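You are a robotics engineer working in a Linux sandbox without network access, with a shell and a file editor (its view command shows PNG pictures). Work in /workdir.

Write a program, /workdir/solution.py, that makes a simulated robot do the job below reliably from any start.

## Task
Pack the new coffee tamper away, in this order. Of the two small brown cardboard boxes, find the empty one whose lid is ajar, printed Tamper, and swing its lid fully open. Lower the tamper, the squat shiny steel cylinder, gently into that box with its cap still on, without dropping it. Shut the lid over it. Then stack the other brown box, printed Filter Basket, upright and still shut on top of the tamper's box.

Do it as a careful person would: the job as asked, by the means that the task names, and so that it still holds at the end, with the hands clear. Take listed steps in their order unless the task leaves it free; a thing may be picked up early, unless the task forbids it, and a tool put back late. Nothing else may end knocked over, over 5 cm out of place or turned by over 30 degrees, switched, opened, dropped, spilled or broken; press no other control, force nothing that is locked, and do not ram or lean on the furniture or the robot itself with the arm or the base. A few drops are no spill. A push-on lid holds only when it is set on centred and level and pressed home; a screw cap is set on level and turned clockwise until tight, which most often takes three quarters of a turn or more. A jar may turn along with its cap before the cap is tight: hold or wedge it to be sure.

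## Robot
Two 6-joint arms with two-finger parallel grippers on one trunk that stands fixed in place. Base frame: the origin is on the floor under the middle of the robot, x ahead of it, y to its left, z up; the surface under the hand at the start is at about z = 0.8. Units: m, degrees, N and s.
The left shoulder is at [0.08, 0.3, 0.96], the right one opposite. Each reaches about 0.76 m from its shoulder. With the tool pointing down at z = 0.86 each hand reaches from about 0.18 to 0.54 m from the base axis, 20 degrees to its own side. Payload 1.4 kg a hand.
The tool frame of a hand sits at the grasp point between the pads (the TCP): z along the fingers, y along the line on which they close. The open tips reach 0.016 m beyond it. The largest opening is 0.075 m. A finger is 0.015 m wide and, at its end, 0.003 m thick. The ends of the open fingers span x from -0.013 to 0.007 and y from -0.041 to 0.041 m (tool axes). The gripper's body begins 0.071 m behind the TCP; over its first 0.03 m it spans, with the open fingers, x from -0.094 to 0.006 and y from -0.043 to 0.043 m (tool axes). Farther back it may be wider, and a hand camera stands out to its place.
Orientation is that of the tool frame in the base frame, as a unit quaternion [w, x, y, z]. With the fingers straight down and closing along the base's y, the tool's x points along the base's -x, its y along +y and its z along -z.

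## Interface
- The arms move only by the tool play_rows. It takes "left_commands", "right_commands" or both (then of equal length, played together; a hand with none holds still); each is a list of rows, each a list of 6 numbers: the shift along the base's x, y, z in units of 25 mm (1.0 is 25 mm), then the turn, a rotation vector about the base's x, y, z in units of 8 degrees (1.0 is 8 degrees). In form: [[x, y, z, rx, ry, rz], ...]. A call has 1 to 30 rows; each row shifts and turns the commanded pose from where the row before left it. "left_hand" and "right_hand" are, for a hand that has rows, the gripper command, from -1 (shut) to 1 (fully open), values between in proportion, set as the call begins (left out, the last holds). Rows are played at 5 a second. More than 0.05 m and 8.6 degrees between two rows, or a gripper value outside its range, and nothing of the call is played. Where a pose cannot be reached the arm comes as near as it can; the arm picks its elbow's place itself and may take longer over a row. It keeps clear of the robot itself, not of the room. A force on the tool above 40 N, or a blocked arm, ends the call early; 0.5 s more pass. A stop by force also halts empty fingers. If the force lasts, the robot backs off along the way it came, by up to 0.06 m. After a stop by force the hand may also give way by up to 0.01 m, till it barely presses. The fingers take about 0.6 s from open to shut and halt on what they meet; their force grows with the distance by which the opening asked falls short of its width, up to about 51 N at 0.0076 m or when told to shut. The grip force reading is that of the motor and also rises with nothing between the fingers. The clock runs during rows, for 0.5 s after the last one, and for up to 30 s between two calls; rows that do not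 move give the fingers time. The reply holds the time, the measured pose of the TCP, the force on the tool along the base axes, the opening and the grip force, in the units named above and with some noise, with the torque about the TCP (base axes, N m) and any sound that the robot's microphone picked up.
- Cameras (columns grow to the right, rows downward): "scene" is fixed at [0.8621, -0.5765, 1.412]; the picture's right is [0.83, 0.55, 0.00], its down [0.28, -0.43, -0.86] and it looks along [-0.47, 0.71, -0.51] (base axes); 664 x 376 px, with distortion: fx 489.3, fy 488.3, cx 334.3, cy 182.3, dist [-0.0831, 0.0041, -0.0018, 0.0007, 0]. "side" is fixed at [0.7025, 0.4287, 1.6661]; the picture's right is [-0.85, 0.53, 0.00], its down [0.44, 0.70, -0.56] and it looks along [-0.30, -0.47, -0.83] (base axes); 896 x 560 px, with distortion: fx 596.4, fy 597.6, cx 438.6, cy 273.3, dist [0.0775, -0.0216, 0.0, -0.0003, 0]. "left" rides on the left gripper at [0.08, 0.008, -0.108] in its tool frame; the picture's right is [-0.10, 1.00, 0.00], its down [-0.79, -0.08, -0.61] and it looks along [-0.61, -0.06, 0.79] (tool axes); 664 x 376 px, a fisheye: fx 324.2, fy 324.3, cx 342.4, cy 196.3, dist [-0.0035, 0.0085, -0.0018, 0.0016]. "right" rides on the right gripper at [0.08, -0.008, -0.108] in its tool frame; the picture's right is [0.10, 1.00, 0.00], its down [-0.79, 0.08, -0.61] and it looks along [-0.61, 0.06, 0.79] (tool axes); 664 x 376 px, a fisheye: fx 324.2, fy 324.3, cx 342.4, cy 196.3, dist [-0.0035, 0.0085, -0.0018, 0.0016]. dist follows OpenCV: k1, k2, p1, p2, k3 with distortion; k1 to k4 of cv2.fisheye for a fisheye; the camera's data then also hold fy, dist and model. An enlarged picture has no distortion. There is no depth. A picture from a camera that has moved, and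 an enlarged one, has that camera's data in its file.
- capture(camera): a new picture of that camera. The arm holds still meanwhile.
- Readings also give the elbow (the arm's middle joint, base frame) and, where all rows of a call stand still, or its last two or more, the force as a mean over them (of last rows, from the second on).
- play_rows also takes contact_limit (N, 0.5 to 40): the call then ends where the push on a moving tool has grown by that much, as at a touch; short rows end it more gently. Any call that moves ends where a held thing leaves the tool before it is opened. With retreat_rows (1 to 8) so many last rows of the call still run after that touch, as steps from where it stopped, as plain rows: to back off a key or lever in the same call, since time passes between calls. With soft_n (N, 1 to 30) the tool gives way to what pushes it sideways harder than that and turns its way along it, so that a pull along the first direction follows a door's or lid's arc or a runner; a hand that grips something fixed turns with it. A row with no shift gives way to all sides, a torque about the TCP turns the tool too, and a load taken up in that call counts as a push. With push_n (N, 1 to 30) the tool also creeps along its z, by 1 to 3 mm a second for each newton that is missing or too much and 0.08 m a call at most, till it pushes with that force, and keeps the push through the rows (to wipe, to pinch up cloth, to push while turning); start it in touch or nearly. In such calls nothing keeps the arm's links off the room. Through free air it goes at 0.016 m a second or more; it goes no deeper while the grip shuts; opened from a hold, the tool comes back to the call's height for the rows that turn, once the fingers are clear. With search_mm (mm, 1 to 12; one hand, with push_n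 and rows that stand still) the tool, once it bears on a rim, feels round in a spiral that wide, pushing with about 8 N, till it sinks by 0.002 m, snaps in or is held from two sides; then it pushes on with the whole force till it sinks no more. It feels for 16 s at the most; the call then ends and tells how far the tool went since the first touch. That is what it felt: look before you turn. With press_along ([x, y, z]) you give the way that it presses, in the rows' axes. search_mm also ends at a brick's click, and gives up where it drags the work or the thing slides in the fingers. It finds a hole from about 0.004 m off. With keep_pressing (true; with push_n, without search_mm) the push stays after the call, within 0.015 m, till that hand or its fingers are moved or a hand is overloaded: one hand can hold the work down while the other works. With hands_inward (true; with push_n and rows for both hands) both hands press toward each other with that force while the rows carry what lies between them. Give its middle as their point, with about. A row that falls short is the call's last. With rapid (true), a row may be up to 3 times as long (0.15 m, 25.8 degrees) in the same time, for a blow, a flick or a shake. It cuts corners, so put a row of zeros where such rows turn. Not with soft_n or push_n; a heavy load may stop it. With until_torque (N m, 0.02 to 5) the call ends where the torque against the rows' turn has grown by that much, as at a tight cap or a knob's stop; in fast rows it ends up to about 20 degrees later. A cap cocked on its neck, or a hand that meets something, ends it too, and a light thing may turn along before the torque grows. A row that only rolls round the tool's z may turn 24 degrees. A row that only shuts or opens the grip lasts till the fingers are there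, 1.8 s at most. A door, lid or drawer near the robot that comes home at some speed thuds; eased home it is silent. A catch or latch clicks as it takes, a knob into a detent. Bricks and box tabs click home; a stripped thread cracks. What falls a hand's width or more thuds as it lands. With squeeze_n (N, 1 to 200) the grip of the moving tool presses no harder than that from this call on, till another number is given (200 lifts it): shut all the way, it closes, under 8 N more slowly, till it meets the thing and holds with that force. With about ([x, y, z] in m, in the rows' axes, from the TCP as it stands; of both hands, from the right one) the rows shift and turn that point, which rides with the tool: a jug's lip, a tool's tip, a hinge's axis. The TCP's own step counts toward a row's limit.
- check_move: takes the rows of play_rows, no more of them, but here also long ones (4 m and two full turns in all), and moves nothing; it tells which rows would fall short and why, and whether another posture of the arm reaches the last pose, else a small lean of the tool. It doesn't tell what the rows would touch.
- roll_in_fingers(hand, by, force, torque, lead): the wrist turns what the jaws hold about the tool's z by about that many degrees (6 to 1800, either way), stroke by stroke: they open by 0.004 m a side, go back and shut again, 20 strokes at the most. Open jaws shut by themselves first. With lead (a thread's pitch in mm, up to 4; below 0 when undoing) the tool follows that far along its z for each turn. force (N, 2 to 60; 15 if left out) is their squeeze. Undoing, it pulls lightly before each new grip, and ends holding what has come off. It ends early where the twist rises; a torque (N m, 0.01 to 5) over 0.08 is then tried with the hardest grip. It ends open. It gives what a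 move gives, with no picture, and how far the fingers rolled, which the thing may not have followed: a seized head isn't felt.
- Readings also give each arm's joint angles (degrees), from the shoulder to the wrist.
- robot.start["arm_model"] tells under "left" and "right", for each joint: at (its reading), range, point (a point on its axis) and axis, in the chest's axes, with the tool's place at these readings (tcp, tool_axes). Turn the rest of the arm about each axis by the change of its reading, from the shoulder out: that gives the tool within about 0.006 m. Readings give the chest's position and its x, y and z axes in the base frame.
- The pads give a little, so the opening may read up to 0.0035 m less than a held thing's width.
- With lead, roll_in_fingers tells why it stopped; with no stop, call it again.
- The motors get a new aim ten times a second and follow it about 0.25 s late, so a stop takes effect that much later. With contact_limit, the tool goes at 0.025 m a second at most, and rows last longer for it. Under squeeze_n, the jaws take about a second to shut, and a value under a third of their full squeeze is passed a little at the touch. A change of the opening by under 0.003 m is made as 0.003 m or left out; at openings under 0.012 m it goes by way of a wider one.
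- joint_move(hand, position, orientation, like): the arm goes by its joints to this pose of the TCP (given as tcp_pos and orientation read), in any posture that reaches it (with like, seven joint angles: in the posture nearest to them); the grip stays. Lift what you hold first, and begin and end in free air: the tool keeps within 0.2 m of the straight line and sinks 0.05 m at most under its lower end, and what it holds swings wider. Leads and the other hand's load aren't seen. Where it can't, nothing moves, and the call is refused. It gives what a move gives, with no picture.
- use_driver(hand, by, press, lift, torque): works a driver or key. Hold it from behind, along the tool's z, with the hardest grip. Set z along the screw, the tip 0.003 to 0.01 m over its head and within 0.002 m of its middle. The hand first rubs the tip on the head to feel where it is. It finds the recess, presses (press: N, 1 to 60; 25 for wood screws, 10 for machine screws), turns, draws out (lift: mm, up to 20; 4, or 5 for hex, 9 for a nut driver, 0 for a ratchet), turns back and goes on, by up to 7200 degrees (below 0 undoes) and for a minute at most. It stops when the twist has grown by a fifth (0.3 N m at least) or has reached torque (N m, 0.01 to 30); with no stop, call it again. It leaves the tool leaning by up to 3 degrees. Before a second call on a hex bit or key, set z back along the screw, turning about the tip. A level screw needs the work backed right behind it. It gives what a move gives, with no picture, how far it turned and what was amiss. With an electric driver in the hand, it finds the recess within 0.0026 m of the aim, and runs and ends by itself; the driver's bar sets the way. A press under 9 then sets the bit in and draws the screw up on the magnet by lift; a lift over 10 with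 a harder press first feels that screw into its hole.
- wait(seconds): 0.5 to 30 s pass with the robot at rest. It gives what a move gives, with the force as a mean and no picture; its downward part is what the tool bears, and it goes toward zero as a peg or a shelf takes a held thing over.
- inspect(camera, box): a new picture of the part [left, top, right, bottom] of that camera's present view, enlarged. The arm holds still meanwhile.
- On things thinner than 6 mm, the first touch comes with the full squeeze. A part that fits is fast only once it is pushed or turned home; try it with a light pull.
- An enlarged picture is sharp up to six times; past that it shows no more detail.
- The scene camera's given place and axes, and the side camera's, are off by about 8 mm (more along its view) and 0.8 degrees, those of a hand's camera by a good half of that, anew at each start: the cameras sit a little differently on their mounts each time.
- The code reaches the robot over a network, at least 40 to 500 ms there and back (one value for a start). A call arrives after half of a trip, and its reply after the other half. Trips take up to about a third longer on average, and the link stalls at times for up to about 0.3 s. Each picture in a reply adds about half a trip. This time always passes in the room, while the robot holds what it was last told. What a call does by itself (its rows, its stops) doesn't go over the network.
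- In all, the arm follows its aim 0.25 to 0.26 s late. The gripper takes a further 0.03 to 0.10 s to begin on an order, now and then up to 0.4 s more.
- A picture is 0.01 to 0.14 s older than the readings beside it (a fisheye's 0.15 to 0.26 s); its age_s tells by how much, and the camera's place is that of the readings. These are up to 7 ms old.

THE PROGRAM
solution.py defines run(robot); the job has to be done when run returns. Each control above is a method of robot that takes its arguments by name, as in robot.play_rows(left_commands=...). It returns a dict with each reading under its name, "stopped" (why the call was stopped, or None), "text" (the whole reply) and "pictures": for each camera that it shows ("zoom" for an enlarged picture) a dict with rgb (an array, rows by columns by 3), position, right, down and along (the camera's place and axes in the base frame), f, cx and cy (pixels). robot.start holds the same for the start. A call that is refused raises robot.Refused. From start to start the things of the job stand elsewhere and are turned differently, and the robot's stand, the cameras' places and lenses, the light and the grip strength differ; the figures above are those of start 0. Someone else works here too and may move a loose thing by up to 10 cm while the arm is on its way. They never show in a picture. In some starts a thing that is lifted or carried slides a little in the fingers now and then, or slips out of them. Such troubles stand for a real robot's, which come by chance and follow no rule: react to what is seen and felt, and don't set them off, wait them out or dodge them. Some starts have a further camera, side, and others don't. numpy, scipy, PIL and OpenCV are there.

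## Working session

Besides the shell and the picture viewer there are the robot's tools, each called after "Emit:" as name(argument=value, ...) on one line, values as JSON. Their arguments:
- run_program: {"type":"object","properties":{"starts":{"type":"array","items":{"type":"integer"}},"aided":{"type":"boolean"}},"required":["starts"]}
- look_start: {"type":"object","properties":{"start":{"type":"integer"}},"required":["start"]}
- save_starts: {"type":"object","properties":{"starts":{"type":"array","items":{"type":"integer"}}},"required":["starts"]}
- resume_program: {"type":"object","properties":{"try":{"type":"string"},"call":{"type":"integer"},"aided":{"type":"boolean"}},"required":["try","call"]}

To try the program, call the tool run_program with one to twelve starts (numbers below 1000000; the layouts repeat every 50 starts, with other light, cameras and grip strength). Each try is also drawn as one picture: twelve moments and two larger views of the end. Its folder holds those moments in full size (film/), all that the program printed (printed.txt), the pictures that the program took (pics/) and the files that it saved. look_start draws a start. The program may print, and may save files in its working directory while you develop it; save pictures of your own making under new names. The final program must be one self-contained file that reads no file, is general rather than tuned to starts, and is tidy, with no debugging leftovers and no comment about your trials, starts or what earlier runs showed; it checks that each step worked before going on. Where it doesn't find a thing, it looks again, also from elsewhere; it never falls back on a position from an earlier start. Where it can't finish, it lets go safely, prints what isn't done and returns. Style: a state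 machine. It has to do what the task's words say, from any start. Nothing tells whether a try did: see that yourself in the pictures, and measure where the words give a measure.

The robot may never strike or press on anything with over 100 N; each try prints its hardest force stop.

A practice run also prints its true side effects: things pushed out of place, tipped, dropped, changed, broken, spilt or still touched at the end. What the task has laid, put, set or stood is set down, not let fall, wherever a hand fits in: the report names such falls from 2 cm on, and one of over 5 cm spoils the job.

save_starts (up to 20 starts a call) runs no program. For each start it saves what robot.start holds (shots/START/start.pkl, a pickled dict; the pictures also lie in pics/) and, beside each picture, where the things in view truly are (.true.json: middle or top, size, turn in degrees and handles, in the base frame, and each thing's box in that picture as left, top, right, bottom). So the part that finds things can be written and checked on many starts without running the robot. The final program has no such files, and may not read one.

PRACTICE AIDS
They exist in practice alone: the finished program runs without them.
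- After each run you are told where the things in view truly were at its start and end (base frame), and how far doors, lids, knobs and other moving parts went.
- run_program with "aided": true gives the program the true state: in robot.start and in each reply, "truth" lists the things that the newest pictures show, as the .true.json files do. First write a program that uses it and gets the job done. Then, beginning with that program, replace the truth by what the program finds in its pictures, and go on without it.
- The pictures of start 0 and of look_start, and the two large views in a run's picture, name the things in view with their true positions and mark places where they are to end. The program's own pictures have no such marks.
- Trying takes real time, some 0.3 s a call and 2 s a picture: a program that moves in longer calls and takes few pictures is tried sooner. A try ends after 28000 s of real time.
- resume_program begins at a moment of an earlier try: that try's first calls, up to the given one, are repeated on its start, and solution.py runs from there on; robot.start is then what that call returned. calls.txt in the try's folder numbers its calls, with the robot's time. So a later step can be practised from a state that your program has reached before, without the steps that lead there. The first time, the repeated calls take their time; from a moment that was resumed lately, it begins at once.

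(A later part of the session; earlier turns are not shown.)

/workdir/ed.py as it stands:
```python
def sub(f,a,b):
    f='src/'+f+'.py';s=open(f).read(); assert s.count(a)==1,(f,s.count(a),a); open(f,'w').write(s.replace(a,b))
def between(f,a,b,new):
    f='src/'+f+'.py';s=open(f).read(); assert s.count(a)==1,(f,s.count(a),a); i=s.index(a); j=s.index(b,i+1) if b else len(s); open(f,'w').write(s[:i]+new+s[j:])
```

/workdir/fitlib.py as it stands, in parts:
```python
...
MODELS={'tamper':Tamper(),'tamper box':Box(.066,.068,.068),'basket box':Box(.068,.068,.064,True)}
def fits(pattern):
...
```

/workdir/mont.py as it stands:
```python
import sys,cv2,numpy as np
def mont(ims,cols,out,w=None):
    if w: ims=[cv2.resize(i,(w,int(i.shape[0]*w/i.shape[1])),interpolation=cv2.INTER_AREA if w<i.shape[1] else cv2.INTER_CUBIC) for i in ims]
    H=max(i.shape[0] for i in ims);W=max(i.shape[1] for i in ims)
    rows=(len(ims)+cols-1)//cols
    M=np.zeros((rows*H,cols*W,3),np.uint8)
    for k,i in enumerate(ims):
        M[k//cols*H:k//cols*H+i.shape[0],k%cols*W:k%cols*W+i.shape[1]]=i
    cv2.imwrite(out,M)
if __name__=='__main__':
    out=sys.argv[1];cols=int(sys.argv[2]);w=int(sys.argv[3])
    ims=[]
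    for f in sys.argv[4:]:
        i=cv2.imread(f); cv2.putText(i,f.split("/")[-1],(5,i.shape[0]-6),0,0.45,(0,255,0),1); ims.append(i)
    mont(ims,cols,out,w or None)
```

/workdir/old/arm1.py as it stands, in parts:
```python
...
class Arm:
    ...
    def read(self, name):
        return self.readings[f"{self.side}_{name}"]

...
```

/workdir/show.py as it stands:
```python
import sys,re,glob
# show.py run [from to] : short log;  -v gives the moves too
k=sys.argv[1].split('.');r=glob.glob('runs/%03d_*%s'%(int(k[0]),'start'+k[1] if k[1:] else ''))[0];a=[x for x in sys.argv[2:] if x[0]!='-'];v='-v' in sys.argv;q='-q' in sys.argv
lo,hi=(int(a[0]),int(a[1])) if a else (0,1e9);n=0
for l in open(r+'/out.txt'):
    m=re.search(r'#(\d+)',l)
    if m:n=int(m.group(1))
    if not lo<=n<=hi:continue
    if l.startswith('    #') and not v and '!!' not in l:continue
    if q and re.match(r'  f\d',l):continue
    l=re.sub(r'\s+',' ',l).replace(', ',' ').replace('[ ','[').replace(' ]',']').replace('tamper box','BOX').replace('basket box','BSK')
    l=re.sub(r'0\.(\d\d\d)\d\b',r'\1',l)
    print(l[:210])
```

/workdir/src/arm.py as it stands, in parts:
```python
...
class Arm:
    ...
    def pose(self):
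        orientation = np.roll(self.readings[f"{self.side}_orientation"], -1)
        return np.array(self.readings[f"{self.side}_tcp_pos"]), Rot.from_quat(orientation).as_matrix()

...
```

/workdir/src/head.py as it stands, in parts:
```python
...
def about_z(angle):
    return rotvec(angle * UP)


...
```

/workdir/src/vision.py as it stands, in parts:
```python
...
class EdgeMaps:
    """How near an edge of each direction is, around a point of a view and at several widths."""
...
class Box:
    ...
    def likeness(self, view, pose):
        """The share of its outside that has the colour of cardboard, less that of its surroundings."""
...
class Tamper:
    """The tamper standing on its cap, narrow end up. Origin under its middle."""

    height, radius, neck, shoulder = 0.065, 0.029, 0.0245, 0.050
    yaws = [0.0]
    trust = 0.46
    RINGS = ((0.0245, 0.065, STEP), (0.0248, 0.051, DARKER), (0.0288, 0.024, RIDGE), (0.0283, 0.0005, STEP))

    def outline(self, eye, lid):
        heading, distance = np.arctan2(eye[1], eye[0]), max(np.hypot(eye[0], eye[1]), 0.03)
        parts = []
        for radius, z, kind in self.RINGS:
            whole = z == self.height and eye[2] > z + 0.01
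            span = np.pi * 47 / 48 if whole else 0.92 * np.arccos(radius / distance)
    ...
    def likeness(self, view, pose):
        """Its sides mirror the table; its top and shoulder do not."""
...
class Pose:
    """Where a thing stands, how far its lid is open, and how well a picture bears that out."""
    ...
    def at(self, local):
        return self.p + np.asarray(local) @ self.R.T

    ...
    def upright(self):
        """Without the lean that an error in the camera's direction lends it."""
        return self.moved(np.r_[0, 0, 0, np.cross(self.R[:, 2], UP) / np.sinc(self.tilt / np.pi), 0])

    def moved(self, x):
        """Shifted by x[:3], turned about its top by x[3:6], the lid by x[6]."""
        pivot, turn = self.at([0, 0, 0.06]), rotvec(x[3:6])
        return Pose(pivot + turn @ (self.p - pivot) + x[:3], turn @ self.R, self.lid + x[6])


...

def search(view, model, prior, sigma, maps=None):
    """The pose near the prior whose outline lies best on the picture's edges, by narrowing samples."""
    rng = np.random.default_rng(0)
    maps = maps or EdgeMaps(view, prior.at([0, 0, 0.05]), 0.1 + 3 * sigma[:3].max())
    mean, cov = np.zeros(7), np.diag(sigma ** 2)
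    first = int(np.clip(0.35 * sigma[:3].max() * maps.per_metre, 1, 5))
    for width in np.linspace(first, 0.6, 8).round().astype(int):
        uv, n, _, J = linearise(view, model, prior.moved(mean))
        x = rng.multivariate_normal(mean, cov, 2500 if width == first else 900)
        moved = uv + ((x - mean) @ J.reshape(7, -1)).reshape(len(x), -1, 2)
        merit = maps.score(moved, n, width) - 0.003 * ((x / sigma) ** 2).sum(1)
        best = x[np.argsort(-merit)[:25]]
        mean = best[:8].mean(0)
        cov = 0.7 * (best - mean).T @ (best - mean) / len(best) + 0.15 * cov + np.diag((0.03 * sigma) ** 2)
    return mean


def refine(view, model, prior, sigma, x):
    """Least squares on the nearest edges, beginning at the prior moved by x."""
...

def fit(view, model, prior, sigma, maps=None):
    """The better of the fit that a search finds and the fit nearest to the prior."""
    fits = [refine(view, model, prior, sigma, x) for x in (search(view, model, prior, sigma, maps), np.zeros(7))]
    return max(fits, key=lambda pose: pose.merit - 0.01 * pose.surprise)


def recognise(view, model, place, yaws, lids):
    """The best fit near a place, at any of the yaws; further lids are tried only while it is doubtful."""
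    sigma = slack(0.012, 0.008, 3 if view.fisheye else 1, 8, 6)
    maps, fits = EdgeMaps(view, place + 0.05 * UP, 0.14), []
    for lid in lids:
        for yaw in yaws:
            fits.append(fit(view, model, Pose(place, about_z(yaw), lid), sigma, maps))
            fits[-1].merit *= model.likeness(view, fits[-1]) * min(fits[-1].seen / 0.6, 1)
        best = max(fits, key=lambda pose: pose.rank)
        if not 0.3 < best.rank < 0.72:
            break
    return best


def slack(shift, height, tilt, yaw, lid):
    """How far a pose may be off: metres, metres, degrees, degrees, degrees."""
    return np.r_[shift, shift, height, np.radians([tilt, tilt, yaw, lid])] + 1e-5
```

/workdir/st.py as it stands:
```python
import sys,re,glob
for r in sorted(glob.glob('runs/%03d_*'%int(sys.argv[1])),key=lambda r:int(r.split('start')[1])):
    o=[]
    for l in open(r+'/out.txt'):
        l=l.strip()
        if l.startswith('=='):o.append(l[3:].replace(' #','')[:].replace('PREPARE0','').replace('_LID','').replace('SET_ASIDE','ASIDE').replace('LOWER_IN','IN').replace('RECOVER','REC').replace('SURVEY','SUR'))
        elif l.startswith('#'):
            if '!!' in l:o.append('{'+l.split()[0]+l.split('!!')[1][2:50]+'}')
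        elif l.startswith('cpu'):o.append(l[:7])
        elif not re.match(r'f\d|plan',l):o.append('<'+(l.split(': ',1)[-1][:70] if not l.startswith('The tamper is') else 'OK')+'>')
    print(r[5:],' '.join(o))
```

Emit:
run_program(starts=[0,1,2,11,45], aided=true)

```text
start 0: the program ran to its end; ended at 276 s after 154 calls; force stops 0; side effects: none; picture: runs/018_start0/film.png
truly, at the start (base frame, m): tamper box lid middle [0.422, -0.026, 0.894], turned to 44.3 degrees (shut 0.0, open 150.0); coffee tamper middle [0.651, 0.008, 0.845], turned -70.0 degrees; tamper box middle [0.417, -0.029, 0.834], turned 122.0 degrees; basket box middle [0.696, 0.19, 0.832], turned -74.0 degrees; tamping mat middle [0.56, -0.38, 0.803], turned -86.0 degrees; espresso cup middle [0.525, 0.46, 0.828], turned 180.0 degrees; espresso cup middle [0.54, 0.55, 0.828], turned 110.0 degrees; milk pitcher middle [0.651, 0.435, 0.847], turned 60.0 degrees; basket box lid middle [0.7, 0.191, 0.864], turned to -0.0 degrees (shut 0.0, open 150.0); teaspoon middle [0.715, -0.41, 0.807], turned -10.0 degrees; kitchen scale middle [0.58, -0.61, 0.809], turned -90.0 degrees; bubble wrap middle [0.644, 0.031, 0.803], its own corners [[0.595, 0.128, 0.809], [0.597, -0.067, 0.809], [0.703, -0.07, 0.803], [0.695, 0.129, 0.803]], 100% lying open; kitchen scale tare button middle [0.494, -0.665, 0.819], slid to -0.0 (shut 0.0, open 0.002); tamper cap middle [0.651, 0.008, 0.818], turned -70.0 degrees; sugar bowl middle [0.74, -0.495, 0.82], turned -90.0 degrees
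truly, at the end (base frame, m): tamper box lid middle [0.417, -0.03, 0.868], turned to -0.0 degrees (shut 0.0, open 150.0); tamper box middle [0.42, -0.028, 0.834], turned 123.0 degrees; basket box middle [0.419, -0.032, 0.901], turned -153.0 degrees; basket box lid middle [0.421, -0.036, 0.934], turned to -0.0 degrees (shut 0.0, open 150.0); espresso cup middle [0.525, 0.46, 0.828], turned 180.0 degrees; tamping mat middle [0.56, -0.38, 0.803], turned -86.0 degrees; espresso cup middle [0.54, 0.55, 0.828], turned 110.0 degrees; milk pitcher middle [0.651, 0.435, 0.847], turned 60.0 degrees; kitchen scale tare button middle [0.494, -0.665, 0.819], slid to -0.0 (shut 0.0, open 0.002)
truly, parts that move: tamper box lid turns from 0 (shut) to 150 (open) degrees: 44.3 at the start, -0 to 150 on the way, -0 at the end; basket box lid turns from 0 (shut) to 150 (open) degrees: -0 at the start, -0 to -0 on the way, -0 at the end; kitchen scale tare button slides from 0 (shut) to 2 (open) mm: -0 at the start, -0 to -0 on the way, -0 at the end; brew lever turns from 0 (shut) to 62 (open) degrees: -0 at the start, -0 to -0 on the way, -0 at the end; steam wand turns from 0 (shut) to 55 (open) degrees: -0 at the start, -0 to -0 on the way, -0 at the end

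start 1: the program ran to its end; ended at 354 s after 210 calls; force stops 0; side effects: none; picture: runs/018_start1/film.png
truly, at the start (base frame, m): tamper box lid middle [0.613, -0.25, 0.894], turned to 44.3 degrees (shut 0.0, open 150.0); coffee tamper middle [0.701, -0.042, 0.845], turned -70.0 degrees; tamper box middle [0.609, -0.247, 0.834], turned 52.0 degrees; basket box middle [0.758, 0.247, 0.832], turned -28.0 degrees; espresso cup middle [0.575, 0.41, 0.828], turned 180.0 degrees; tamping mat middle [0.61, -0.43, 0.803], turned -86.0 degrees; espresso cup middle [0.59, 0.5, 0.828], turned 110.0 degrees; milk pitcher middle [0.701, 0.385, 0.847], turned 60.0 degrees; basket box lid middle [0.76, 0.251, 0.864], turned to -0.0 degrees (shut 0.0, open 150.0); tamper cap middle [0.701, -0.042, 0.818], turned -70.0 degrees; bubble wrap middle [0.694, -0.019, 0.803], its own corners [[0.645, 0.078, 0.809], [0.647, -0.117, 0.809], [0.753, -0.12, 0.803], [0.745, 0.079, 0.803]], 100% lying open; teaspoon middle [0.765, -0.46, 0.807], turned -10.0 degrees; brew lever middle [0.647, 0.62, 1.048], turned to -0.0 degrees (shut 0.0, open 62.0); kitchen scale middle [0.63, -0.66, 0.809], turned -90.0 degrees; kitchen scale tare button middle [0.544, -0.715, 0.819], slid to -0.0 (shut 0.0, open 0.002)
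truly, at the end (base frame, m): tamper box lid middle [0.61, -0.247, 0.868], turned to -0.0 degrees (shut 0.0, open 150.0); tamper box middle [0.614, -0.249, 0.834], turned 51.0 degrees; basket box middle [0.613, -0.248, 0.901], turned -125.0 degrees; basket box lid middle [0.617, -0.25, 0.934], turned to 0.0 degrees (shut 0.0, open 150.0); espresso cup middle [0.575, 0.41, 0.828], turned 180.0 degrees; espresso cup middle [0.59, 0.5, 0.828], turned 110.0 degrees; tamping mat middle [0.61, -0.43, 0.803], turned -86.0 degrees
truly, parts that move: tamper box lid turns from 0 (shut) to 150 (open) degrees: 44.3 at the start, -0 to 150 on the way, -0 at the end; basket box lid turns from 0 (shut) to 150 (open) degrees: -0 at the start, -0 to -0 on the way, 0 at the end; brew lever turns from 0 (shut) to 62 (open) degrees: -0 at the start, -0 to -0 on the way, -0 at the end; kitchen scale tare button slides from 0 (shut) to 2 (open) mm: -0 at the start, -0 to -0 on the way, -0 at the end; steam wand turns from 0 (shut) to 55 (open) degrees: -0 at the start, -0 to -0 on the way, -0 at the end; steam knob turns from 0 (shut) to 120 (open) degrees: 0 at the start, 0 to 0 on the way, 0 at the end

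start 2: the program ran to its end; ended at 367 s after 170 calls; force stops 0; side effects: none; picture: runs/018_start2/film.png
truly, at the start (base frame, m): tamper box lid middle [0.586, 0.02, 0.894], turned to 44.3 degrees (shut 0.0, open 150.0); coffee tamper middle [0.751, 0.058, 0.845], turned -70.0 degrees; tamper box middle [0.591, 0.022, 0.834], turned -73.0 degrees; basket box middle [0.623, 0.322, 0.832], turned -137.0 degrees; basket box lid middle [0.626, 0.319, 0.864], turned to -0.0 degrees (shut 0.0, open 150.0); tamping mat middle [0.66, -0.33, 0.803], turned -86.0 degrees; espresso cup middle [0.625, 0.51, 0.828], turned 180.0 degrees; kitchen scale tare button middle [0.594, -0.615, 0.819], slid to -0.0 (shut 0.0, open 0.002); espresso cup middle [0.64, 0.6, 0.828], turned 110.0 degrees; kitchen scale middle [0.68, -0.56, 0.809], turned -90.0 degrees; milk pitcher middle [0.751, 0.485, 0.847], turned 60.0 degrees; bubble wrap middle [0.744, 0.081, 0.803], its own corners [[0.695, 0.178, 0.809], [0.697, -0.017, 0.809], [0.803, -0.02, 0.803], [0.795, 0.179, 0.803]], 100% lying open; tamper cap middle [0.751, 0.058, 0.818], turned -70.0 degrees
truly, at the end (base frame, m): tamper box lid middle [0.594, 0.021, 0.868], turned to -0.0 degrees (shut 0.0, open 150.0); tamper box middle [0.589, 0.02, 0.834], turned -73.0 degrees; basket box middle [0.587, 0.014, 0.901], turned 103.0 degrees; right table drawer middle [0.524, -0.4, 0.707], slid to 0.0 (shut 0.0, open 0.28); tamping mat middle [0.66, -0.33, 0.803], turned -86.0 degrees; basket box lid middle [0.583, 0.013, 0.934], turned to -0.0 degrees (shut 0.0, open 150.0); espresso cup middle [0.625, 0.51, 0.828], turned 180.0 degrees
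truly, parts that move: tamper box lid turns from 0 (shut) to 150 (open) degrees: 44.3 at the start, -0 to 150 on the way, -0 at the end; basket box lid turns from 0 (shut) to 150 (open) degrees: -0 at the start, -0 to 0.1 on the way, -0 at the end; kitchen scale tare button slides from 0 (shut) to 2 (open) mm: -0 at the start, -0 to -0 on the way, -0 at the end; right table drawer slides from 0 (shut) to 280 (open) mm: 0 at the start, 0 to 0 on the way, 0 at the end

start 11: the program ran to its end; ended at 148 s after 79 calls; force stops 0; side effects: none; picture: runs/018_start11/film.png
truly, at the start (base frame, m): tamper box lid middle [0.55, -0.154, 0.894], turned to 44.3 degrees (shut 0.0, open 150.0); coffee tamper middle [0.701, -0.042, 0.845], turned -70.0 degrees; tamper box middle [0.555, -0.153, 0.834], turned -79.0 degrees; basket box middle [0.764, 0.246, 0.832], turned -47.0 degrees; espresso cup middle [0.575, 0.41, 0.828], turned 180.0 degrees; tamping mat middle [0.61, -0.43, 0.803], turned -86.0 degrees; espresso cup middle [0.59, 0.5, 0.828], turned 110.0 degrees; milk pitcher middle [0.701, 0.385, 0.847], turned 60.0 degrees; basket box lid middle [0.767, 0.249, 0.864], turned to -0.0 degrees (shut 0.0, open 150.0); tamper cap middle [0.701, -0.042, 0.818], turned -70.0 degrees; bubble wrap middle [0.694, -0.019, 0.803], its own corners [[0.645, 0.078, 0.809], [0.647, -0.117, 0.809], [0.753, -0.12, 0.803], [0.745, 0.079, 0.803]], 100% lying open; teaspoon middle [0.765, -0.46, 0.807], turned -10.0 degrees; kitchen scale middle [0.63, -0.66, 0.809], turned -90.0 degrees; brew lever middle [0.647, 0.62, 1.048], turned to -0.0 degrees (shut 0.0, open 62.0); kitchen scale tare button middle [0.544, -0.715, 0.819], slid to -0.0 (shut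 0.0, open 0.002)
truly, at the end (base frame, m): tamper box lid middle [0.492, -0.166, 0.888], turned to 149.9 degrees (shut 0.0, open 150.0); coffee tamper middle [0.701, -0.042, 0.845], turned -70.0 degrees; tamper box middle [0.554, -0.153, 0.834], turned -79.0 degrees; basket box middle [0.764, 0.246, 0.832], turned -47.0 degrees; espresso cup middle [0.575, 0.41, 0.828], turned 180.0 degrees; tamping mat middle [0.61, -0.43, 0.803], turned -86.0 degrees; espresso cup middle [0.59, 0.5, 0.828], turned 110.0 degrees
truly, parts that move: tamper box lid turns from 0 (shut) to 150 (open) degrees: 44.3 at the start, 44.3 to 150 on the way, 149.9 at the end; basket box lid turns from 0 (shut) to 150 (open) degrees: -0 at the start, -0 to -0 on the way, -0 at the end; brew lever turns from 0 (shut) to 62 (open) degrees: -0 at the start, -0 to -0 on the way, -0 at the end; kitchen scale tare button slides from 0 (shut) to 2 (open) mm: -0 at the start, -0 to -0 on the way, -0 at the end

start 45: the program ran to its end; ended at 485 s after 270 calls; force stops 0; side effects: none; picture: runs/018_start45/film.png
truly, at the start (base frame, m): tamper box lid middle [0.387, -0.157, 0.894], turned to 44.3 degrees (shut 0.0, open 150.0); coffee tamper middle [0.701, 0.008, 0.845], turned -70.0 degrees; tamper box middle [0.39, -0.162, 0.834], turned -148.0 degrees; basket box middle [0.792, 0.213, 0.832], turned -129.0 degrees; tamping mat middle [0.61, -0.38, 0.803], turned -86.0 degrees; espresso cup middle [0.575, 0.46, 0.828], turned 180.0 degrees; espresso cup middle [0.59, 0.55, 0.828], turned 110.0 degrees; milk pitcher middle [0.701, 0.435, 0.847], turned 60.0 degrees; kitchen scale middle [0.63, -0.61, 0.809], turned -90.0 degrees; kitchen scale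 tare button middle [0.544, -0.665, 0.819], slid to -0.0 (shut 0.0, open 0.002); bubble wrap middle [0.694, 0.031, 0.803], its own corners [[0.645, 0.128, 0.809], [0.647, -0.067, 0.809], [0.753, -0.07, 0.803], [0.745, 0.129, 0.803]], 100% lying open; basket box lid middle [0.795, 0.21, 0.864], turned to -0.0 degrees (shut 0.0, open 150.0); teaspoon middle [0.765, -0.41, 0.807], turned -10.0 degrees; tamper cap middle [0.701, 0.008, 0.818], turned -70.0 degrees; sugar bowl middle [0.79, -0.495, 0.82], turned -90.0 degrees
truly, at the end (base frame, m): tamper box lid middle [0.386, -0.16, 0.868], turned to -0.0 degrees (shut 0.0, open 150.0); tamper box middle [0.384, -0.156, 0.834], turned -151.0 degrees; basket box middle [0.833, 0.184, 0.832], turned -84.0 degrees; espresso cup middle [0.575, 0.46, 0.828], turned 180.0 degrees; tamping mat middle [0.61, -0.38, 0.803], turned -86.0 degrees; espresso cup middle [0.59, 0.55, 0.828], turned 110.0 degrees
truly, parts that move: tamper box lid turns from 0 (shut) to 150 (open) degrees: 44.3 at the start, -0 to 150 on the way, -0 at the end; kitchen scale tare button slides from 0 (shut) to 2 (open) mm: -0 at the start, -0 to -0 on the way, -0 at the end; basket box lid turns from 0 (shut) to 150 (open) degrees: -0 at the start, -0 to -0 on the way, -0 at the end; steam wand turns from 0 (shut) to 55 (open) degrees: -0 at the start, -0 to -0 on the way, -0 at the end; brew lever turns from 0 (shut) to 62 (open) degrees: -0 at the start, -0 to -0 on the way, -0 at the end; steam knob turns from 0 (shut) to 120 (open) degrees: 0 at the start, 0 to 0 on the way, 0 at the end
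```

```bash
cd /workdir; python3 st.py 18; python3 show.py 18.11 36 79 | cut -c1-170 | head -30
```

```text
018_start0  SUR6 OPEN12 PICK32 ASIDE44 PICK56 IN70 SHUT98 {#115'heard: thud']} PICK119 STACK132 CHECK151 <OK> cpu 18 
018_start1  SUR6 OPEN12 PICK30 ASIDE41 PICK54 IN68 SHUT104 {#128'heard: thud']} PICK132 ASIDE157 PICK173 STACK189 CHECK207 <OK> cpu 22 
018_start2  SUR6 OPEN13 PICK31 <the tamper isn't where it was last seen> REC33 SUR37 PICK42 ASIDE61 PICK76 IN84 SHUT110 {#125'heard: thud']} PICK129 STACK140 CHECK167 <OK> cpu 20 
018_start11  SUR6 OPEN12 PICK28 <the tamper isn't where it was last seen> REC31 SUR35 PICK40 <the tamper isn't where it was last seen> REC42 SUR46 PICK51 <the tamper isn't where it was last seen> REC53 SUR57 PICK62 <the tamper isn't where it was last seen> REC64 SUR68 PICK73 <the tamper isn't where it was last seen> GIVE_UP75 <lower the tamper into it; shut its lid; stack the basket box on it.> REC75 cpu 14 
018_start45  SUR6 OPEN12 PICK32 <the tamper isn't where it was last seen> REC37 SUR41 PICK46 ASIDE66 PICK75 IN91 SHUT122 PICK142 NUDGE145 PICK162 <the basket box isn't where it was last seen> REC183 SUR187 PICK191 NUDGE193 <no arm can get at the basket box> REC195 SUR199 SHUT205 PICK225 NUDGE228 <no arm can get at the basket box> REC230 SUR234 SHUT238 PICK261 NUDGE264 <no arm can get at the basket box> GIVE_UP266 <stack the basket box on it.> REC266 cpu 36 
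 f13 #37 rec BOX [560.6 -155.7 805.1] yaw 11.6 tilt [0.4 0.4] lid 151.8 m0.71 s0.77 l0.74 v1.00 ERR [7. -2.3 5.1] y0.6 l1.9 
 f14 #38 rec tamper [706.7 -45.2 806.3] yaw -0.0 tilt [0.3 0.2] lid 0.0 m0.78 s0.78 l0.50 v1.00 ERR [6. -3. 1.3] y-0.0 l0.0 
 f15 #39 rec BSK [769. 243.3 796.] yaw 42.8 tilt [-0.2 -0.7] lid 0.0 m0.75 s0.77 l0.50 v1.00 ERR [4.8 -3.4 -4.] y-0.2 l0.0 
== PICK #40 
 plan ('right' 61 (0.054 -0.003 0.3) 10 'cost 6.8' [0.43 -0.04 0.8] 'turn' 26) 
 f16 #42 fit tamper [708.7 -46.1 805.1] yaw -0.1 tilt [-1.9 3.2] lid 0.0 m0.38 s0.38 l0.50 v0.83 ERR [5.7 -0.8 -0.] y-0.0 l0.0 
PICK: the tamper isn't where it was last seen 
== RECOVER #42 
== SURVEY #46 
 f17 #48 rec BOX [560.5 -155.9 804.8] yaw 11.6 tilt [0.4 0.4] lid 151.9 m0.70 s0.77 l0.73 v1.00 ERR [7. -2.6 4.8] y0.6 l2.0 
 f18 #49 rec tamper [706.7 -45.3 806.] yaw -0.1 tilt [0.3 0.1] lid 0.0 m0.78 s0.78 l0.50 v1.00 ERR [6. -3.3 1.] y-0.0 l0.0 
 f19 #50 rec BSK [768.9 243.2 795.9] yaw 42.7 tilt [-0.1 -0.7] lid 0.0 m0.76 s0.79 l0.50 v1.00 ERR [4.8 -3.5 -4.1] y-0.3 l0.0 
== PICK #51 
 plan ('right' 61 (0.054 -0.003 0.3) 10 'cost 6.8' [0.43 -0.04 0.8] 'turn' 26) 
 f20 #53 fit tamper [737.7 -28.7 812.1] yaw -0.2 tilt [-1.3 -3.9] lid 0.0 m0.44 s0.44 l0.50 v1.00 ERR [35.3 9.2 6.9] y-0.0 l0.0 
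PICK: the tamper isn't where it was last seen 
== RECOVER #53 
== SURVEY #57 
 f21 #59 rec BOX [560.5 -155.9 804.8] yaw 11.6 tilt [0.4 0.3] lid 151.9 m0.70 s0.77 l0.74 v1.00 ERR [7. -2.5 4.8] y0.6 l2.0 
 f22 #60 rec tamper [706.7 -45.1 806.5] yaw -0.1 tilt [0.3 0.2] lid 0.0 m0.79 s0.79 l0.50 v1.00 ERR [5.9 -2.9 1.5] y-0.0 l0.0 
 f23 #61 rec BSK [768.9 243.3 796.] yaw 42.8 tilt [-0.1 -0.7] lid 0.0 m0.76 s0.79 l0.50 v1.00 ERR [4.8 -3.4 -4.] y-0.2 l0.0 
== PICK #62 
 plan ('right' 61 (0.054 -0.003 0.3) 10 'cost 6.8' [0.43 -0.04 0.8] 'turn' 25) 
 f24 #64 fit tamper [733.7 -34. 813.] yaw -0.1 tilt [-1.6 -2.3] lid 0.0 m0.44 s0.44 l0.50 v0.96 ERR [31. 5.6 7.9] y-0.0 l0.0 
PICK: the tamper isn't where it was last seen 
== RECOVER #64 
== SURVEY #68 
 f25 #70 rec BOX [560.6 -155.8 804.9] yaw 11.6 tilt [0.4 0.4] lid 151.9 m0.71 s0.77 l0.74 v1.00 ERR [7. -2.4 4.9] y0.6 l2.0 
 f26 #71 rec tamper [706.7 -45. 806.6] yaw -0.1 tilt [0.3 0.2] lid 0.0 m0.79 s0.79 l0.50 v1.00 ERR [5.9 -2.8 1.6] y-0.0 l0.0 
 f27 #72 rec BSK [768.9 243.5 796.1] yaw 42.8 tilt [-0.2 -0.8] lid 0.0 m0.77 s0.79 l0.50 v1.00 ERR [4.8 -3.4 -3.9] y-0.2 l0.0 
```

```bash
cd /workdir && python3 show.py 18.2 31 33 | grep fit | cut -c1-150; python3 show.py 18.45 32 37 | grep fit| cut -c1-150; python3 show.py 18.11 28 31 | grep fit| cut -c1-150; python3 show.py 18.45 142 206 | cut -c1-150; python3 mont.py v/a.png 4 300 runs/018_start11/fit_012.jpg runs/018_start11/fit_016.jpg runs/018_start11/fit_020.jpg runs/018_start2/fit_012.jpg; ls runs/018_start11/pics | head -40 | tr '\n' ' '
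```

```text
 f13 #31 fit BOX [592.4 19.6 799.4] yaw 18.1 tilt [-0.7 0.7] lid 150.1 m0.74 s0.74 l0.76 v0.71 ERR [3.6 -1.6 -0.7] y1.1 l0.1 
 f14 #33 fit tamper [766.3 50.2 803.7] yaw -0.0 tilt [-0.1 0.7] lid 0.0 m0.44 s0.44 l0.50 v0.74 ERR [15.2 -7.1 -1.3] y-0.0 l0.0 
 f13 #32 fit BOX [388.9 -155. 796.8] yaw -55.2 tilt [1.6 -0.9] lid 150.4 m0.78 s0.78 l0.76 v1.00 ERR [1.6 4. -3.2] y3.8 l0.4 
 f14 #34 fit tamper [727.7 10.6 817.3] yaw -0.0 tilt [-0.1 3.4] lid 0.0 m0.51 s0.51 l0.50 v0.95 ERR [26.6 6.2 12.2] y-0.0 l0.0 
 f15 #37 fit tamper [730.9 -23.4 828.] yaw -0.0 tilt [1.8 3.1] lid 0.0 m0.38 s0.38 l0.50 v0.87 ERR [31.8 -28.2 22.8] y-0.0 l0.0 
 f11 #28 fit BOX [555.2 -145.5 791.1] yaw 12.8 tilt [2.3 -1.] lid 151.2 m0.80 s0.80 l0.70 v0.64 ERR [3.6 6.5 -9.] y1.8 l1.3 
 f12 #31 fit tamper [707.8 -45.2 805.7] yaw 0.0 tilt [-2.4 2.1] lid 0.0 m0.39 s0.39 l0.50 v0.85 ERR [4.3 -1.1 0.6] y0.0 l0.0 
 f47 #142 fit BOX [377. -156.8 800.2] yaw -57.9 tilt [1.6 -1.6] lid -0.3 m0.70 s0.70 l0.87 v1.00 ERR [-4.3 -1.5 0.2] y3.1 l-0.3 
== PICK #142 
 plan None 
 f48 #145 fit BSK [801.4 201.8 818.6] yaw -39.3 tilt [-3.4 3.6] lid 0.0 m0.80 s0.80 l0.50 v1.00 ERR [5.9 -7.4 18.4] y-0.3 l0.0 
 plan None 
== NUDGE #145 
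 plan nudge ('left' 'tilt 58' 'turn 32') 
 f49 #148 fit BSK [798.4 208.5 817.6] yaw -40.0 tilt [-3. 3.7] lid 0.0 m0.80 s0.80 l0.50 v1.00 ERR [3.3 -0.6 17.4] y-1.0 l0.0 
 f50 #150 fit BSK [794.2 212.4 817.4] yaw -39.9 tilt [-1.8 4.1] lid 0.0 m0.74 s0.74 l0.50 v0.88 ERR [0.2 3.7 17.2] y-0.9 l0.0 
 f51 #152 fit BSK [794.9 212. 818.8] yaw -40.1 tilt [-1.9 3.8] lid 0.0 m0.77 s0.77 l0.50 v0.91 ERR [0.9 3. 18.6] y-1.1 l0.0 
 f52 #154 fit BSK [794.1 210.3 816.1] yaw -39.3 tilt [-3. 3.7] lid 0.0 m0.81 s0.81 l0.50 v0.75 ERR [-1. 1.2 15.9] y-0.3 l0.0 
 f53 #158 fit BSK [794.8 210.8 817.7] yaw -39.3 tilt [-3.1 3.7] lid 0.0 m0.89 s0.89 l0.50 v0.69 ERR [-0.4 1.6 17.5] y-0.3 l0.0 
 f54 #162 fit BSK [806.5 197.3 822.5] yaw -21.6 tilt [-3.2 2.7] lid 0.0 m0.79 s0.79 l0.50 v0.98 ERR [-3.9 0.1 22.4] y1.4 l0.0 
== PICK #162 
 plan ('left' 71 (0.046 -0.016 1.0) 0 'cost 3.2' None 'turn' 0) 
 f55 #165 fit BSK [807.1 196.8 819.6] yaw -24.7 tilt [-2.7 2.8] lid 0.0 m0.82 s0.82 l0.50 v0.73 ERR [-2.7 -0.3 19.5] y-1.7 l0.0 
 f56 #168 fit BSK [806. 199.6 817.9] yaw -25.2 tilt [-2.3 2.6] lid -0.0 m0.96 s0.96 l0.50 v0.71 ERR [-3.4 2.3 17.8] y-2.2 l-0.0 
 f57 #171 fit BSK [805.2 200.2 817.7] yaw -26.6 tilt [-1.8 2.1] lid -0.0 m0.94 s0.94 l0.50 v0.77 ERR [-3.7 2.4 17.6] y-3.6 l-0.0 
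 f58 #173 fit BSK [804.7 199.6 817.2] yaw -27.2 tilt [-1.4 1.8] lid -0.0 m0.89 s0.89 l0.50 v0.88 ERR [-3.8 1.5 17.1] y-4.2 l-0.0 
 f59 #175 fit BSK [812.2 191.2 818.7] yaw -25.7 tilt [-2. 2.5] lid -0.0 m0.56 s0.56 l0.50 v0.89 ERR [-12.9 5.8 18.6] y-21.7 l-0.0 
 f60 #181 fit BSK [817.9 191.3 821.] yaw -20.6 tilt [-2.5 2.] lid -0.0 m0.65 s0.65 l0.50 v0.79 ERR [-12.7 7.3 20.9] y-21.6 l-0.0 
 f61 #183 fit BSK [822.4 186.8 822.] yaw -19.0 tilt [-2.8 3.] lid -0.0 m0.54 s0.54 l0.50 v0.91 ERR [-12.5 5.9 21.8] y-25.0 l-0.0 
PICK: the BSK isn't where it was last seen 
== RECOVER #183 
== SURVEY #187 
 f62 #189 rec BOX [385.6 -156.7 795.3] yaw -60.8 tilt [-0.2 -0.3] lid -0.3 m0.66 s0.77 l0.54 v1.00 ERR [2.4 0. -4.7] y0.2 l-0.3 
 f63 #190 rec BSK [836.6 186.2 800.4] yaw 6.1 tilt [0.6 -0.3] lid 0.0 m0.72 s0.75 l0.50 v1.00 ERR [4.2 1.9 0.4] y0.1 l0.0 
== PICK #191 
 plan None 
 f64 #193 fit BSK [838.3 173.2 821.9] yaw 6.0 tilt [-3.2 3.9] lid 0.0 m0.73 s0.73 l0.50 v1.00 ERR [1.9 -6.8 21.6] y-0.0 l0.0 
 plan None 
== NUDGE #193 
 plan nudge None 
 f65 #195 fit BSK [837.1 172.3 821.8] yaw 5.9 tilt [-3. 3.9] lid 0.0 m0.71 s0.71 l0.50 v1.00 ERR [0.9 -7.6 21.6] y-0.1 l0.0 
 plan nudge None 
NUDGE: no arm can get at the BSK 
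== RECOVER #195 
== SURVEY #199 
 f66 #201 rec BOX [385.6 -156.6 795.4] yaw -60.8 tilt [-0.2 -0.3] lid -0.3 m0.64 s0.77 l0.54 v1.00 ERR [2.4 0.1 -4.6] y0.2 l-0.3 
 f67 #202 rec BSK [835.3 180.2 792.] yaw 6.9 tilt [0.3 2.2] lid 0.0 m0.74 s0.76 l0.50 v1.00 ERR [2.6 -1.5 -8.] y0.9 l0.0 
 f68 #203 rec BOX [806. 23.7 775.9] yaw 44.6 tilt [-0.4 0.1] lid -1.7 m0.25 s0.44 l0.60 v1.00 ERR [422.6 180.8 -24.1] y15.6 l-1.7 
 f69 #204 rec BOX [374.1 -170.8 775.1] yaw -151.4 tilt [-1.9 -1.1] lid 4.8 m0.67 s0.78 l0.79 v1.00 ERR [-11. -15. -25.] y-0.4 l4.8 
== SHUT_LID #205 
 plan ('right' 'tilt 2' 'over -2' 0.075) 
000_left.json 000_left.png 000_right.json 000_right.png 000_scene.json 000_scene.png 000_side.json 000_side.png 002_left.json 002_left.png 006_right.json 006_right.png 009_side.json 009_side.png 010_zoom.json 010_zoom.png 011_zoom.json 011_zoom.png 012_zoom.json 012_zoom.png 013_zoom.json 013_zoom.png 015_scene.json 015_scene.png 018_left.json 018_left.png 020_left.json 020_left.png 022_left.json 022_left.png 025_left.json 025_left.png 035_left.json 035_left.png 039_right.json 039_right.png 046_side.json 046_side.png 048_zoom.json 048_zoom.png 
```

View /workdir/v/a.png

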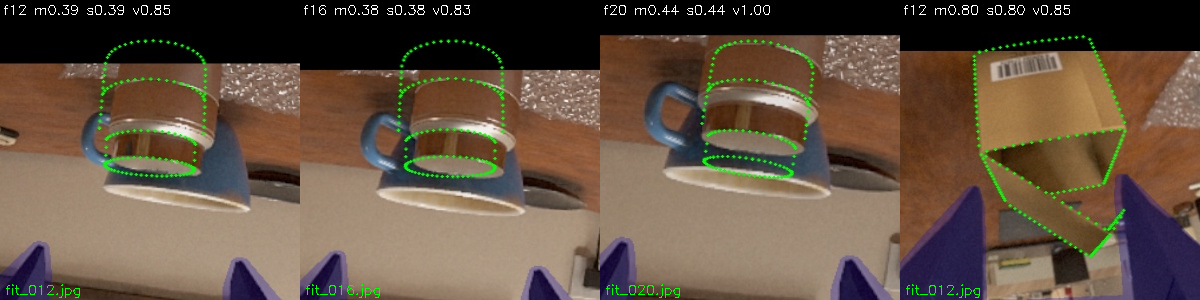

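```bash
cd /workdir && python3 show.py 18.45 158 183 -v | grep '^ #' | cut -c1-135; R=runs/018_start45; ls $R/pics/*left.png | tail -22 | tr '\n' ' '; python3 mont.py v/a.png 4 300 $R/fit_053.jpg $R/fit_054.jpg $R/fit_055.jpg $R/fit_056.jpg $R/fit_057.jpg $R/fit_058.jpg $R/fit_059.jpg $R/fit_060.jpg
```

```text
 #159 t281 l n16 [748 199 858] lag [-0.9 -0.7 -8.5] F [-8.6 1.0 -0.4] op 000 0.1 | B[383 -157 834]/0 L-0.0 [807 200 832]/0 
 #160 t283 l n8 [729 230 834] lag [1.6 1.4 9.6] F [7.3 -1.0 -1.7] op 000 0.0 | B[383 -157 834]/0 L-0.0 [807 200 832]/0 
 #161 t286 l n9 [667 243 904] lag [-1.3 -0.9 -1.9] F [3.7 -0.7 -2.7] op 000 0.0 | B[383 -157 834]/0 L-0.0 [807 200 832]/0 
 #163 t289 l n8 [715 234 934] lag [0.5 0.3 -8.4] F [-6.1 -1.0 1.0] op 000 0.0 | B[383 -157 834]/0 L-0.0 [807 200 832]/0 
 #164 t291 l n4 [715 234 934] lag [0.3 0.1 -8.5] F [-5.4 -0.3 0.4] op 075 0.0 | B[383 -157 834]/0 L-0.0 [807 200 832]/0 
 #166 t294 l n10 [753 224 894] lag [-0.7 -0.9 -0.5] F [-8.1 -0.6 1.5] op 075 0.0 | B[383 -157 834]/0 L-0.0 [807 200 832]/0 
 #167 t296 l n3 [753 223 895] lag [0. 0.3 -0.2] F [-6.6 -0.4 1.0] op 075 0.0 | B[383 -157 834]/0 L-0.0 [807 200 832]/0 
 #169 t298 l n3 [753 224 892] lag [0.3 1.4 0.6] F [-6.1 -0.6 1.2] op 075 0.1 | B[383 -157 834]/0 L-0.0 [807 200 832]/0 
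 #170 t299 l n3 [753 225 892] lag [-0.4 0.5 0.3] F [-4.1 0.0 1.2] op 075 0.2 | B[383 -157 834]/0 L-0.0 [807 200 832]/0 
 #172 t300 l n2 [751 229 891] lag [1.3 -1.5 1.7] F [-8.4 -0.5 1.9] op 075 0.0 | B[383 -157 834]/0 L-0.0 [807 200 832]/0 
 #174 t303 l n9 [783 212 874] lag [-0.5 -0.2 -1.4] F [-10.6 0.5 1.7] op 075 0.1 | B[383 -157 834]/0 L-0.0 [823 188 832]/0 
 #176 t305 l n3 [789 202 872] lag [-0.4 1.4 1.2] F [-12.1 1.0 2.6] op 075 0.0 | B[383 -157 834]/0 L-0.0 [827 186 832]/0 
 #177 t307 l n3 [0.79 203 869] lag [0.2 -0.3 3.6] F [6.1 -0.6 0.8] op 075 0.0 | B[383 -157 834]/0 L-0.0 [828 186 832]/0 
 #178 t308 l n3 [789 204 870] lag [0.7 -0.8 2.9] F [6.6 -0.2 -1.7] op 075 0.1 | B[383 -157 834]/0 L-0.0 [828 186 832]/0 
 #179 t309 l n3 [789 204 870] lag [0.5 0. 2.9] F [6.7 0.5 -1.5] op 075 0.0 | B[383 -157 834]/0 L-0.0 [828 186 832]/0 
 #180 t311 l n3 [789 203 872] lag [0.6 0.4 1.1] F [10.8 -0.1 -1.9] op 075 0.1 | B[383 -157 834]/0 L-0.0 [828 186 832]/0 
 #182 t312 l n3 [793 201 876] lag [0.7 -0.5 -0.2] F [-2.4 0.8 -1.3] op 075 0.1 | B[383 -157 834]/0 L-0.0 [832 184 832]/0 
runs/018_start45/pics/087_left.png runs/018_start45/pics/095_left.png runs/018_start45/pics/177_left.png runs/018_start45/pics/180_left.png runs/018_start45/pics/182_left.png runs/018_start45/pics/185_left.png runs/018_start45/pics/187_left.png runs/018_start45/pics/191_left.png runs/018_start45/pics/196_left.png runs/018_start45/pics/199_left.png runs/018_start45/pics/202_left.png runs/018_start45/pics/205_left.png runs/018_start45/pics/207_left.png runs/018_start45/pics/210_left.png runs/018_start45/pics/216_left.png runs/018_start45/pics/218_left.png runs/018_start45/pics/229_left.png runs/018_start45/pics/231_left.png runs/018_start45/pics/267_left.png runs/018_start45/pics/269_left.png runs/018_start45/pics/306_left.png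 runs/018_start45/pics/308_left.png 
```

View /workdir/v/a.png

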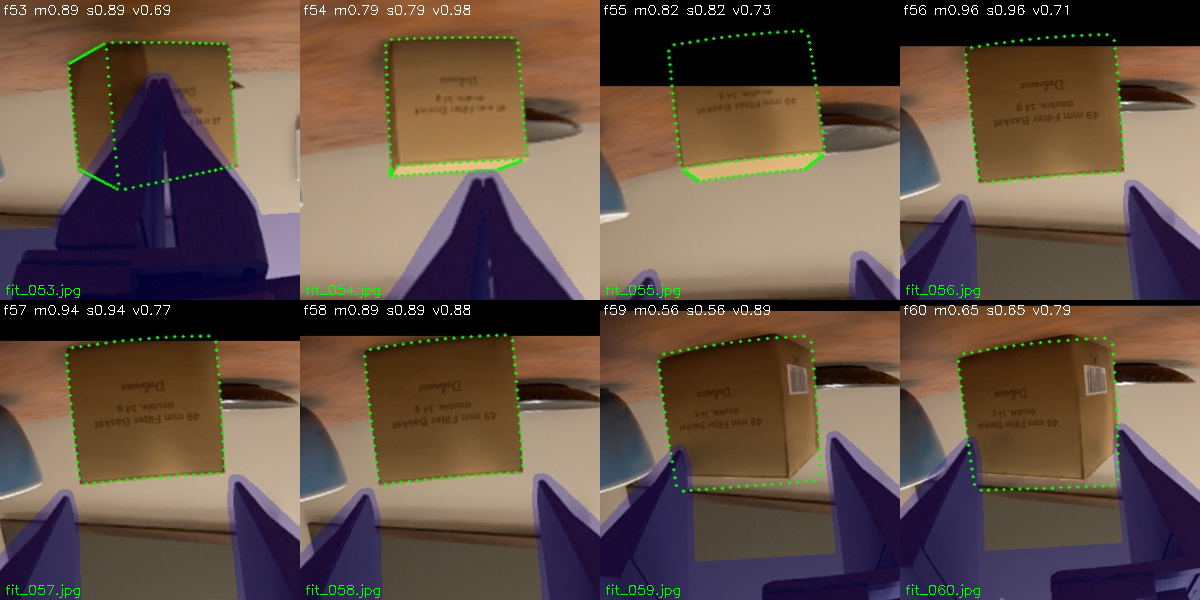

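```bash
cd /workdir && cat > t_srch.py <<'E'
exec(open('fitlib.py').read())
import time
WIDE=slack(0.018,0.008,3,6,6);m=MODELS['tamper']
if not os.path.exists('v/hard.pkl'):
    D=[];rng=np.random.default_rng(0)
    for r,i,f,c,v,p in fits('runs/01[678]*'):
        if f['name']!='tamper' or c not in('left','right') or f['fn']!='fit' or np.linalg.norm(v.p-p.p)<.17:continue
        best=p
        if p.merit<.55:
            t=f['truth']['coffee tamper']['centre'];pr=Pose(np.array(t)-[0,0,.04])
            best=max((fit(v,m,pr.moved(rng.normal(size=7)*slack(.008,.008,3,0,0)),slack(.006,.005,3,0,0)) for k in range(30)),key=lambda q:q.merit)
            print(r,i,'%.2f -> %.2f'%(p.merit,best.merit),((best.upright().p-pr.p)*1000).round(),np.degrees(best.R[:2,2]).round(1))
        v.__dict__.pop('features',None);D.append((v,best))
    pickle.dump(D,open('v/hard.pkl','wb'))
E
python3 t_srch.py; cat > t_s2.py <<'E'
exec(open('fitlib.py').read())
import time
WIDE=slack(0.018,0.008,3,6,6);m=MODELS['tamper'];D=pickle.load(open('v/hard.pkl','rb'));print(len(D))
def track(view,model,prior,sigma,good,n,k,spread):
    maps=EdgeMaps(view,prior.at([0,0,.05]),.1+3*sigma[:3].max())
    best=fit(view,model,prior,sigma,maps);c=0
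    for x in np.random.default_rng(0).normal(size=(n,7))*sigma*spread:
        if best.merit>good:break
        c+=1;best=max(best,fit(view,model,prior.moved(x),k*sigma,maps),key=lambda p:p.merit)
    return best,c
for args in((0,0,1,1),(.62,12,.5,.8),(.62,12,np.array([.35,.35,.6,1,1,1,1]),.7)):
    rng=np.random.default_rng(1);ok=[];t0=time.time();cs=[]
    for v,p in D:
        for k in range(2):
            pr=p.upright();pr.p=pr.p+rng.normal(size=3)*[.011,.011,.007]
            q,c=track(v,m,pr,WIDE,*args);ok.append(np.linalg.norm(q.upright().p-p.upright().p)<.006);cs.append(c)
    print(args,np.mean(ok),np.mean(cs),'%.2fs'%((time.time()-t0)/len(ok)))
E
python3 t_s2.py
```

```text
016_start0 36 0.00 -> 0.00 [ 1. -1.  5.] [-1.6 -0.3]
016_start1 36 0.00 -> 0.00 [ 1. 18. -6.] [-0.6 -1.7]
016_start2 40 0.47 -> 0.58 [-13.   4. -22.] [ 4.5 -3.5]
016_start2 51 0.48 -> 0.51 [10. -5. -1.] [ 0.1 -1.2]
017_start1 15 0.46 -> 0.60 [3. 4. 4.] [0.5 0.7]
017_start2 14 0.42 -> 0.64 [4. 1. 1.] [-0.2  0.4]
017_start2 24 0.54 -> 0.64 [ 3. -4.  1.] [-0.1 -0.3]
017_start2 25 0.47 -> 0.63 [5. 0. 1.] [ 0.5 -0.4]
017_start2 39 0.48 -> 0.53 [ 11. -10.  -1.] [-0.9  1.2]
018_start11 12 0.39 -> 0.70 [ 5.  3. -0.] [ 0.4 -3. ]
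018_start11 16 0.38 -> 0.76 [3. 4. 0.] [ 0.7 -3.1]
018_start11 20 0.44 -> 0.74 [4. 4. 0.] [ 0.7 -2.8]
018_start11 24 0.44 -> 0.72 [3. 3. 0.] [ 0.6 -3.3]
018_start11 28 0.39 -> 0.74 [3. 3. 0.] [ 0.7 -3.1]
018_start2 14 0.44 -> 0.63 [4. 1. 2.] [-1.1  0.5]
018_start2 18 0.50 -> 0.52 [ 1. -2. -6.] [0.1 0.4]
018_start2 27 0.54 -> 0.55 [ 8. -2. -4.] [-0.3  1.2]
018_start45 14 0.51 -> 0.70 [ 6. -4. -2.] [0.3 1.9]
018_start45 15 0.38 -> 0.72 [-1. -8. 17.] [-2.   4.5]
018_start45 19 0.54 -> 0.70 [-3. -8. 18.] [-0.4  3.5]
117
(0, 0, 1, 1) 0.8333333333333334 0.0 0.10s
(0.62, 12, 0.5, 0.8) 0.9572649572649573 1.5256410256410255 0.15s
(0.62, 12, array([0.35, 0.35, 0.6 , 1.  , 1.  , 1.  , 1.  ]), 0.7) 0.9401709401709402 1.4914529914529915 0.16s
```

```bash
cd /workdir && cat > e2.py <<'E'
from ed import *
between('vision','def fit(view','def recognise(','''def fit(view, model, prior, sigma, maps=None, tries=12):
    """The best fit near the prior; while that is doubtful, narrower searches begin at poses round it."""
    maps = maps or EdgeMaps(view, prior.at([0, 0, 0.05]), 0.1 + 3 * sigma[:3].max())
    fits = [refine(view, model, prior, sigma, x) for x in (search(view, model, prior, sigma, maps), np.zeros(7))]
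    for x in np.random.default_rng(0).normal(size=(tries, 7)) * 0.8 * sigma:
        if max(pose.support for pose in fits) > model.trust + 0.14:
            break
        fits.append(refine(view, model, prior, sigma, x + search(view, model, prior.moved(x), sigma / 2, maps)))
    return max(fits, key=lambda pose: pose.merit - 0.01 * pose.surprise)


''')
sub('vision','def search(view, model, prior, sigma, maps=None):','def search(view, model, prior, sigma, maps):')
sub('vision','''    maps = maps or EdgeMaps(view, prior.at([0, 0, 0.05]), 0.1 + 3 * sigma[:3].max())
    mean, cov''','''    mean, cov''')
sub('vision','Pose(place, about_z(yaw), lid), sigma, maps))','Pose(place, about_z(yaw), lid), sigma, maps, 3 // len(yaws)))')
sub('vision','trust = 0.46','trust = 0.48')
E
python3 e2.py; cat > t_false.py <<'E'
exec(open('fitlib.py').read())
WIDE=slack(0.018,0.008,3,6,6)
data=[(f['name'],v,p) for r,i,f,c,v,p in fits('runs/018*') if p.merit>0.55 and c in('left','right') and f['fn']=='fit' and np.linalg.norm(v.p-p.p)>.17]
def ev(name,step):
    m=MODELS[name];Fa=[];rng=np.random.default_rng(1);n=0
    for _,v,p in [d for d in data if d[0]==name][::step]:
        a=rng.uniform(0,6.28);pr=p.upright();pr.p=pr.p+rng.uniform(.04,.1)*np.array([np.cos(a),np.sin(a),0])
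        q=fit(v,m,pr,WIDE);n+=1
        if np.linalg.norm(q.p-p.p)>.012:Fa.append((q.merit,q.seen,m.likeness(v,q),m.likeness(v,p)))
    Fa=np.array(Fa)
    print(name,n,'false',len(Fa),np.percentile(Fa[:,0],[50,75,90,100]).round(2),Fa[np.argsort(-Fa[:,0])[:6]].round(2).tolist(),'true likeness',np.percentile(Fa[:,3],[0,10,50]).round(2))
ev('tamper',1);ev('tamper box',3);ev('basket box',1)
E
time python3 t_false.py; R=runs/018_start2;python3 mont.py v/a.png 4 300 $R/fit_018.jpg $R/fit_027.jpg runs/016_start2/fit_051.jpg runs/017_start2/fit_039.jpg
```

```text
tamper 50 false 21 [0.37 0.44 0.46 0.48] [[0.48, 0.94, 1.0, 1.0], [0.47, 1.0, 1.0, 1.0], [0.46, 1.0, 0.44, 1.0], [0.45, 0.58, 0.67, 1.0], [0.44, 0.96, 0.08, 1.0], [0.44, 1.0, 0.16, 1.0]] true likeness [1. 1. 1.]
tamper box 31 false 21 [0.43 0.48 0.57 0.59] [[0.59, 0.38, 0.92, 0.92], [0.59, 0.6, 0.24, 0.9], [0.57, 0.57, 0.23, 0.94], [0.52, 0.8, 0.25, 0.96], [0.48, 0.64, -0.17, 1.0], [0.48, 0.26, 0.0, 0.96]] true likeness [0.79 0.92 0.98]
basket box 36 false 21 [0.5  0.62 0.68 0.74] [[0.74, 0.68, 0.58, 0.68], [0.73, 0.65, 0.25, 0.13], [0.68, 1.0, 0.64, 0.58], [0.63, 1.0, 0.28, 0.13], [0.63, 1.0, 0.3, 0.17], [0.62, 0.74, 0.5, 0.52]] true likeness [0.   0.13 0.68]
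real	0m49.268s
user	1m31.373s
sys	0m3.457s
```

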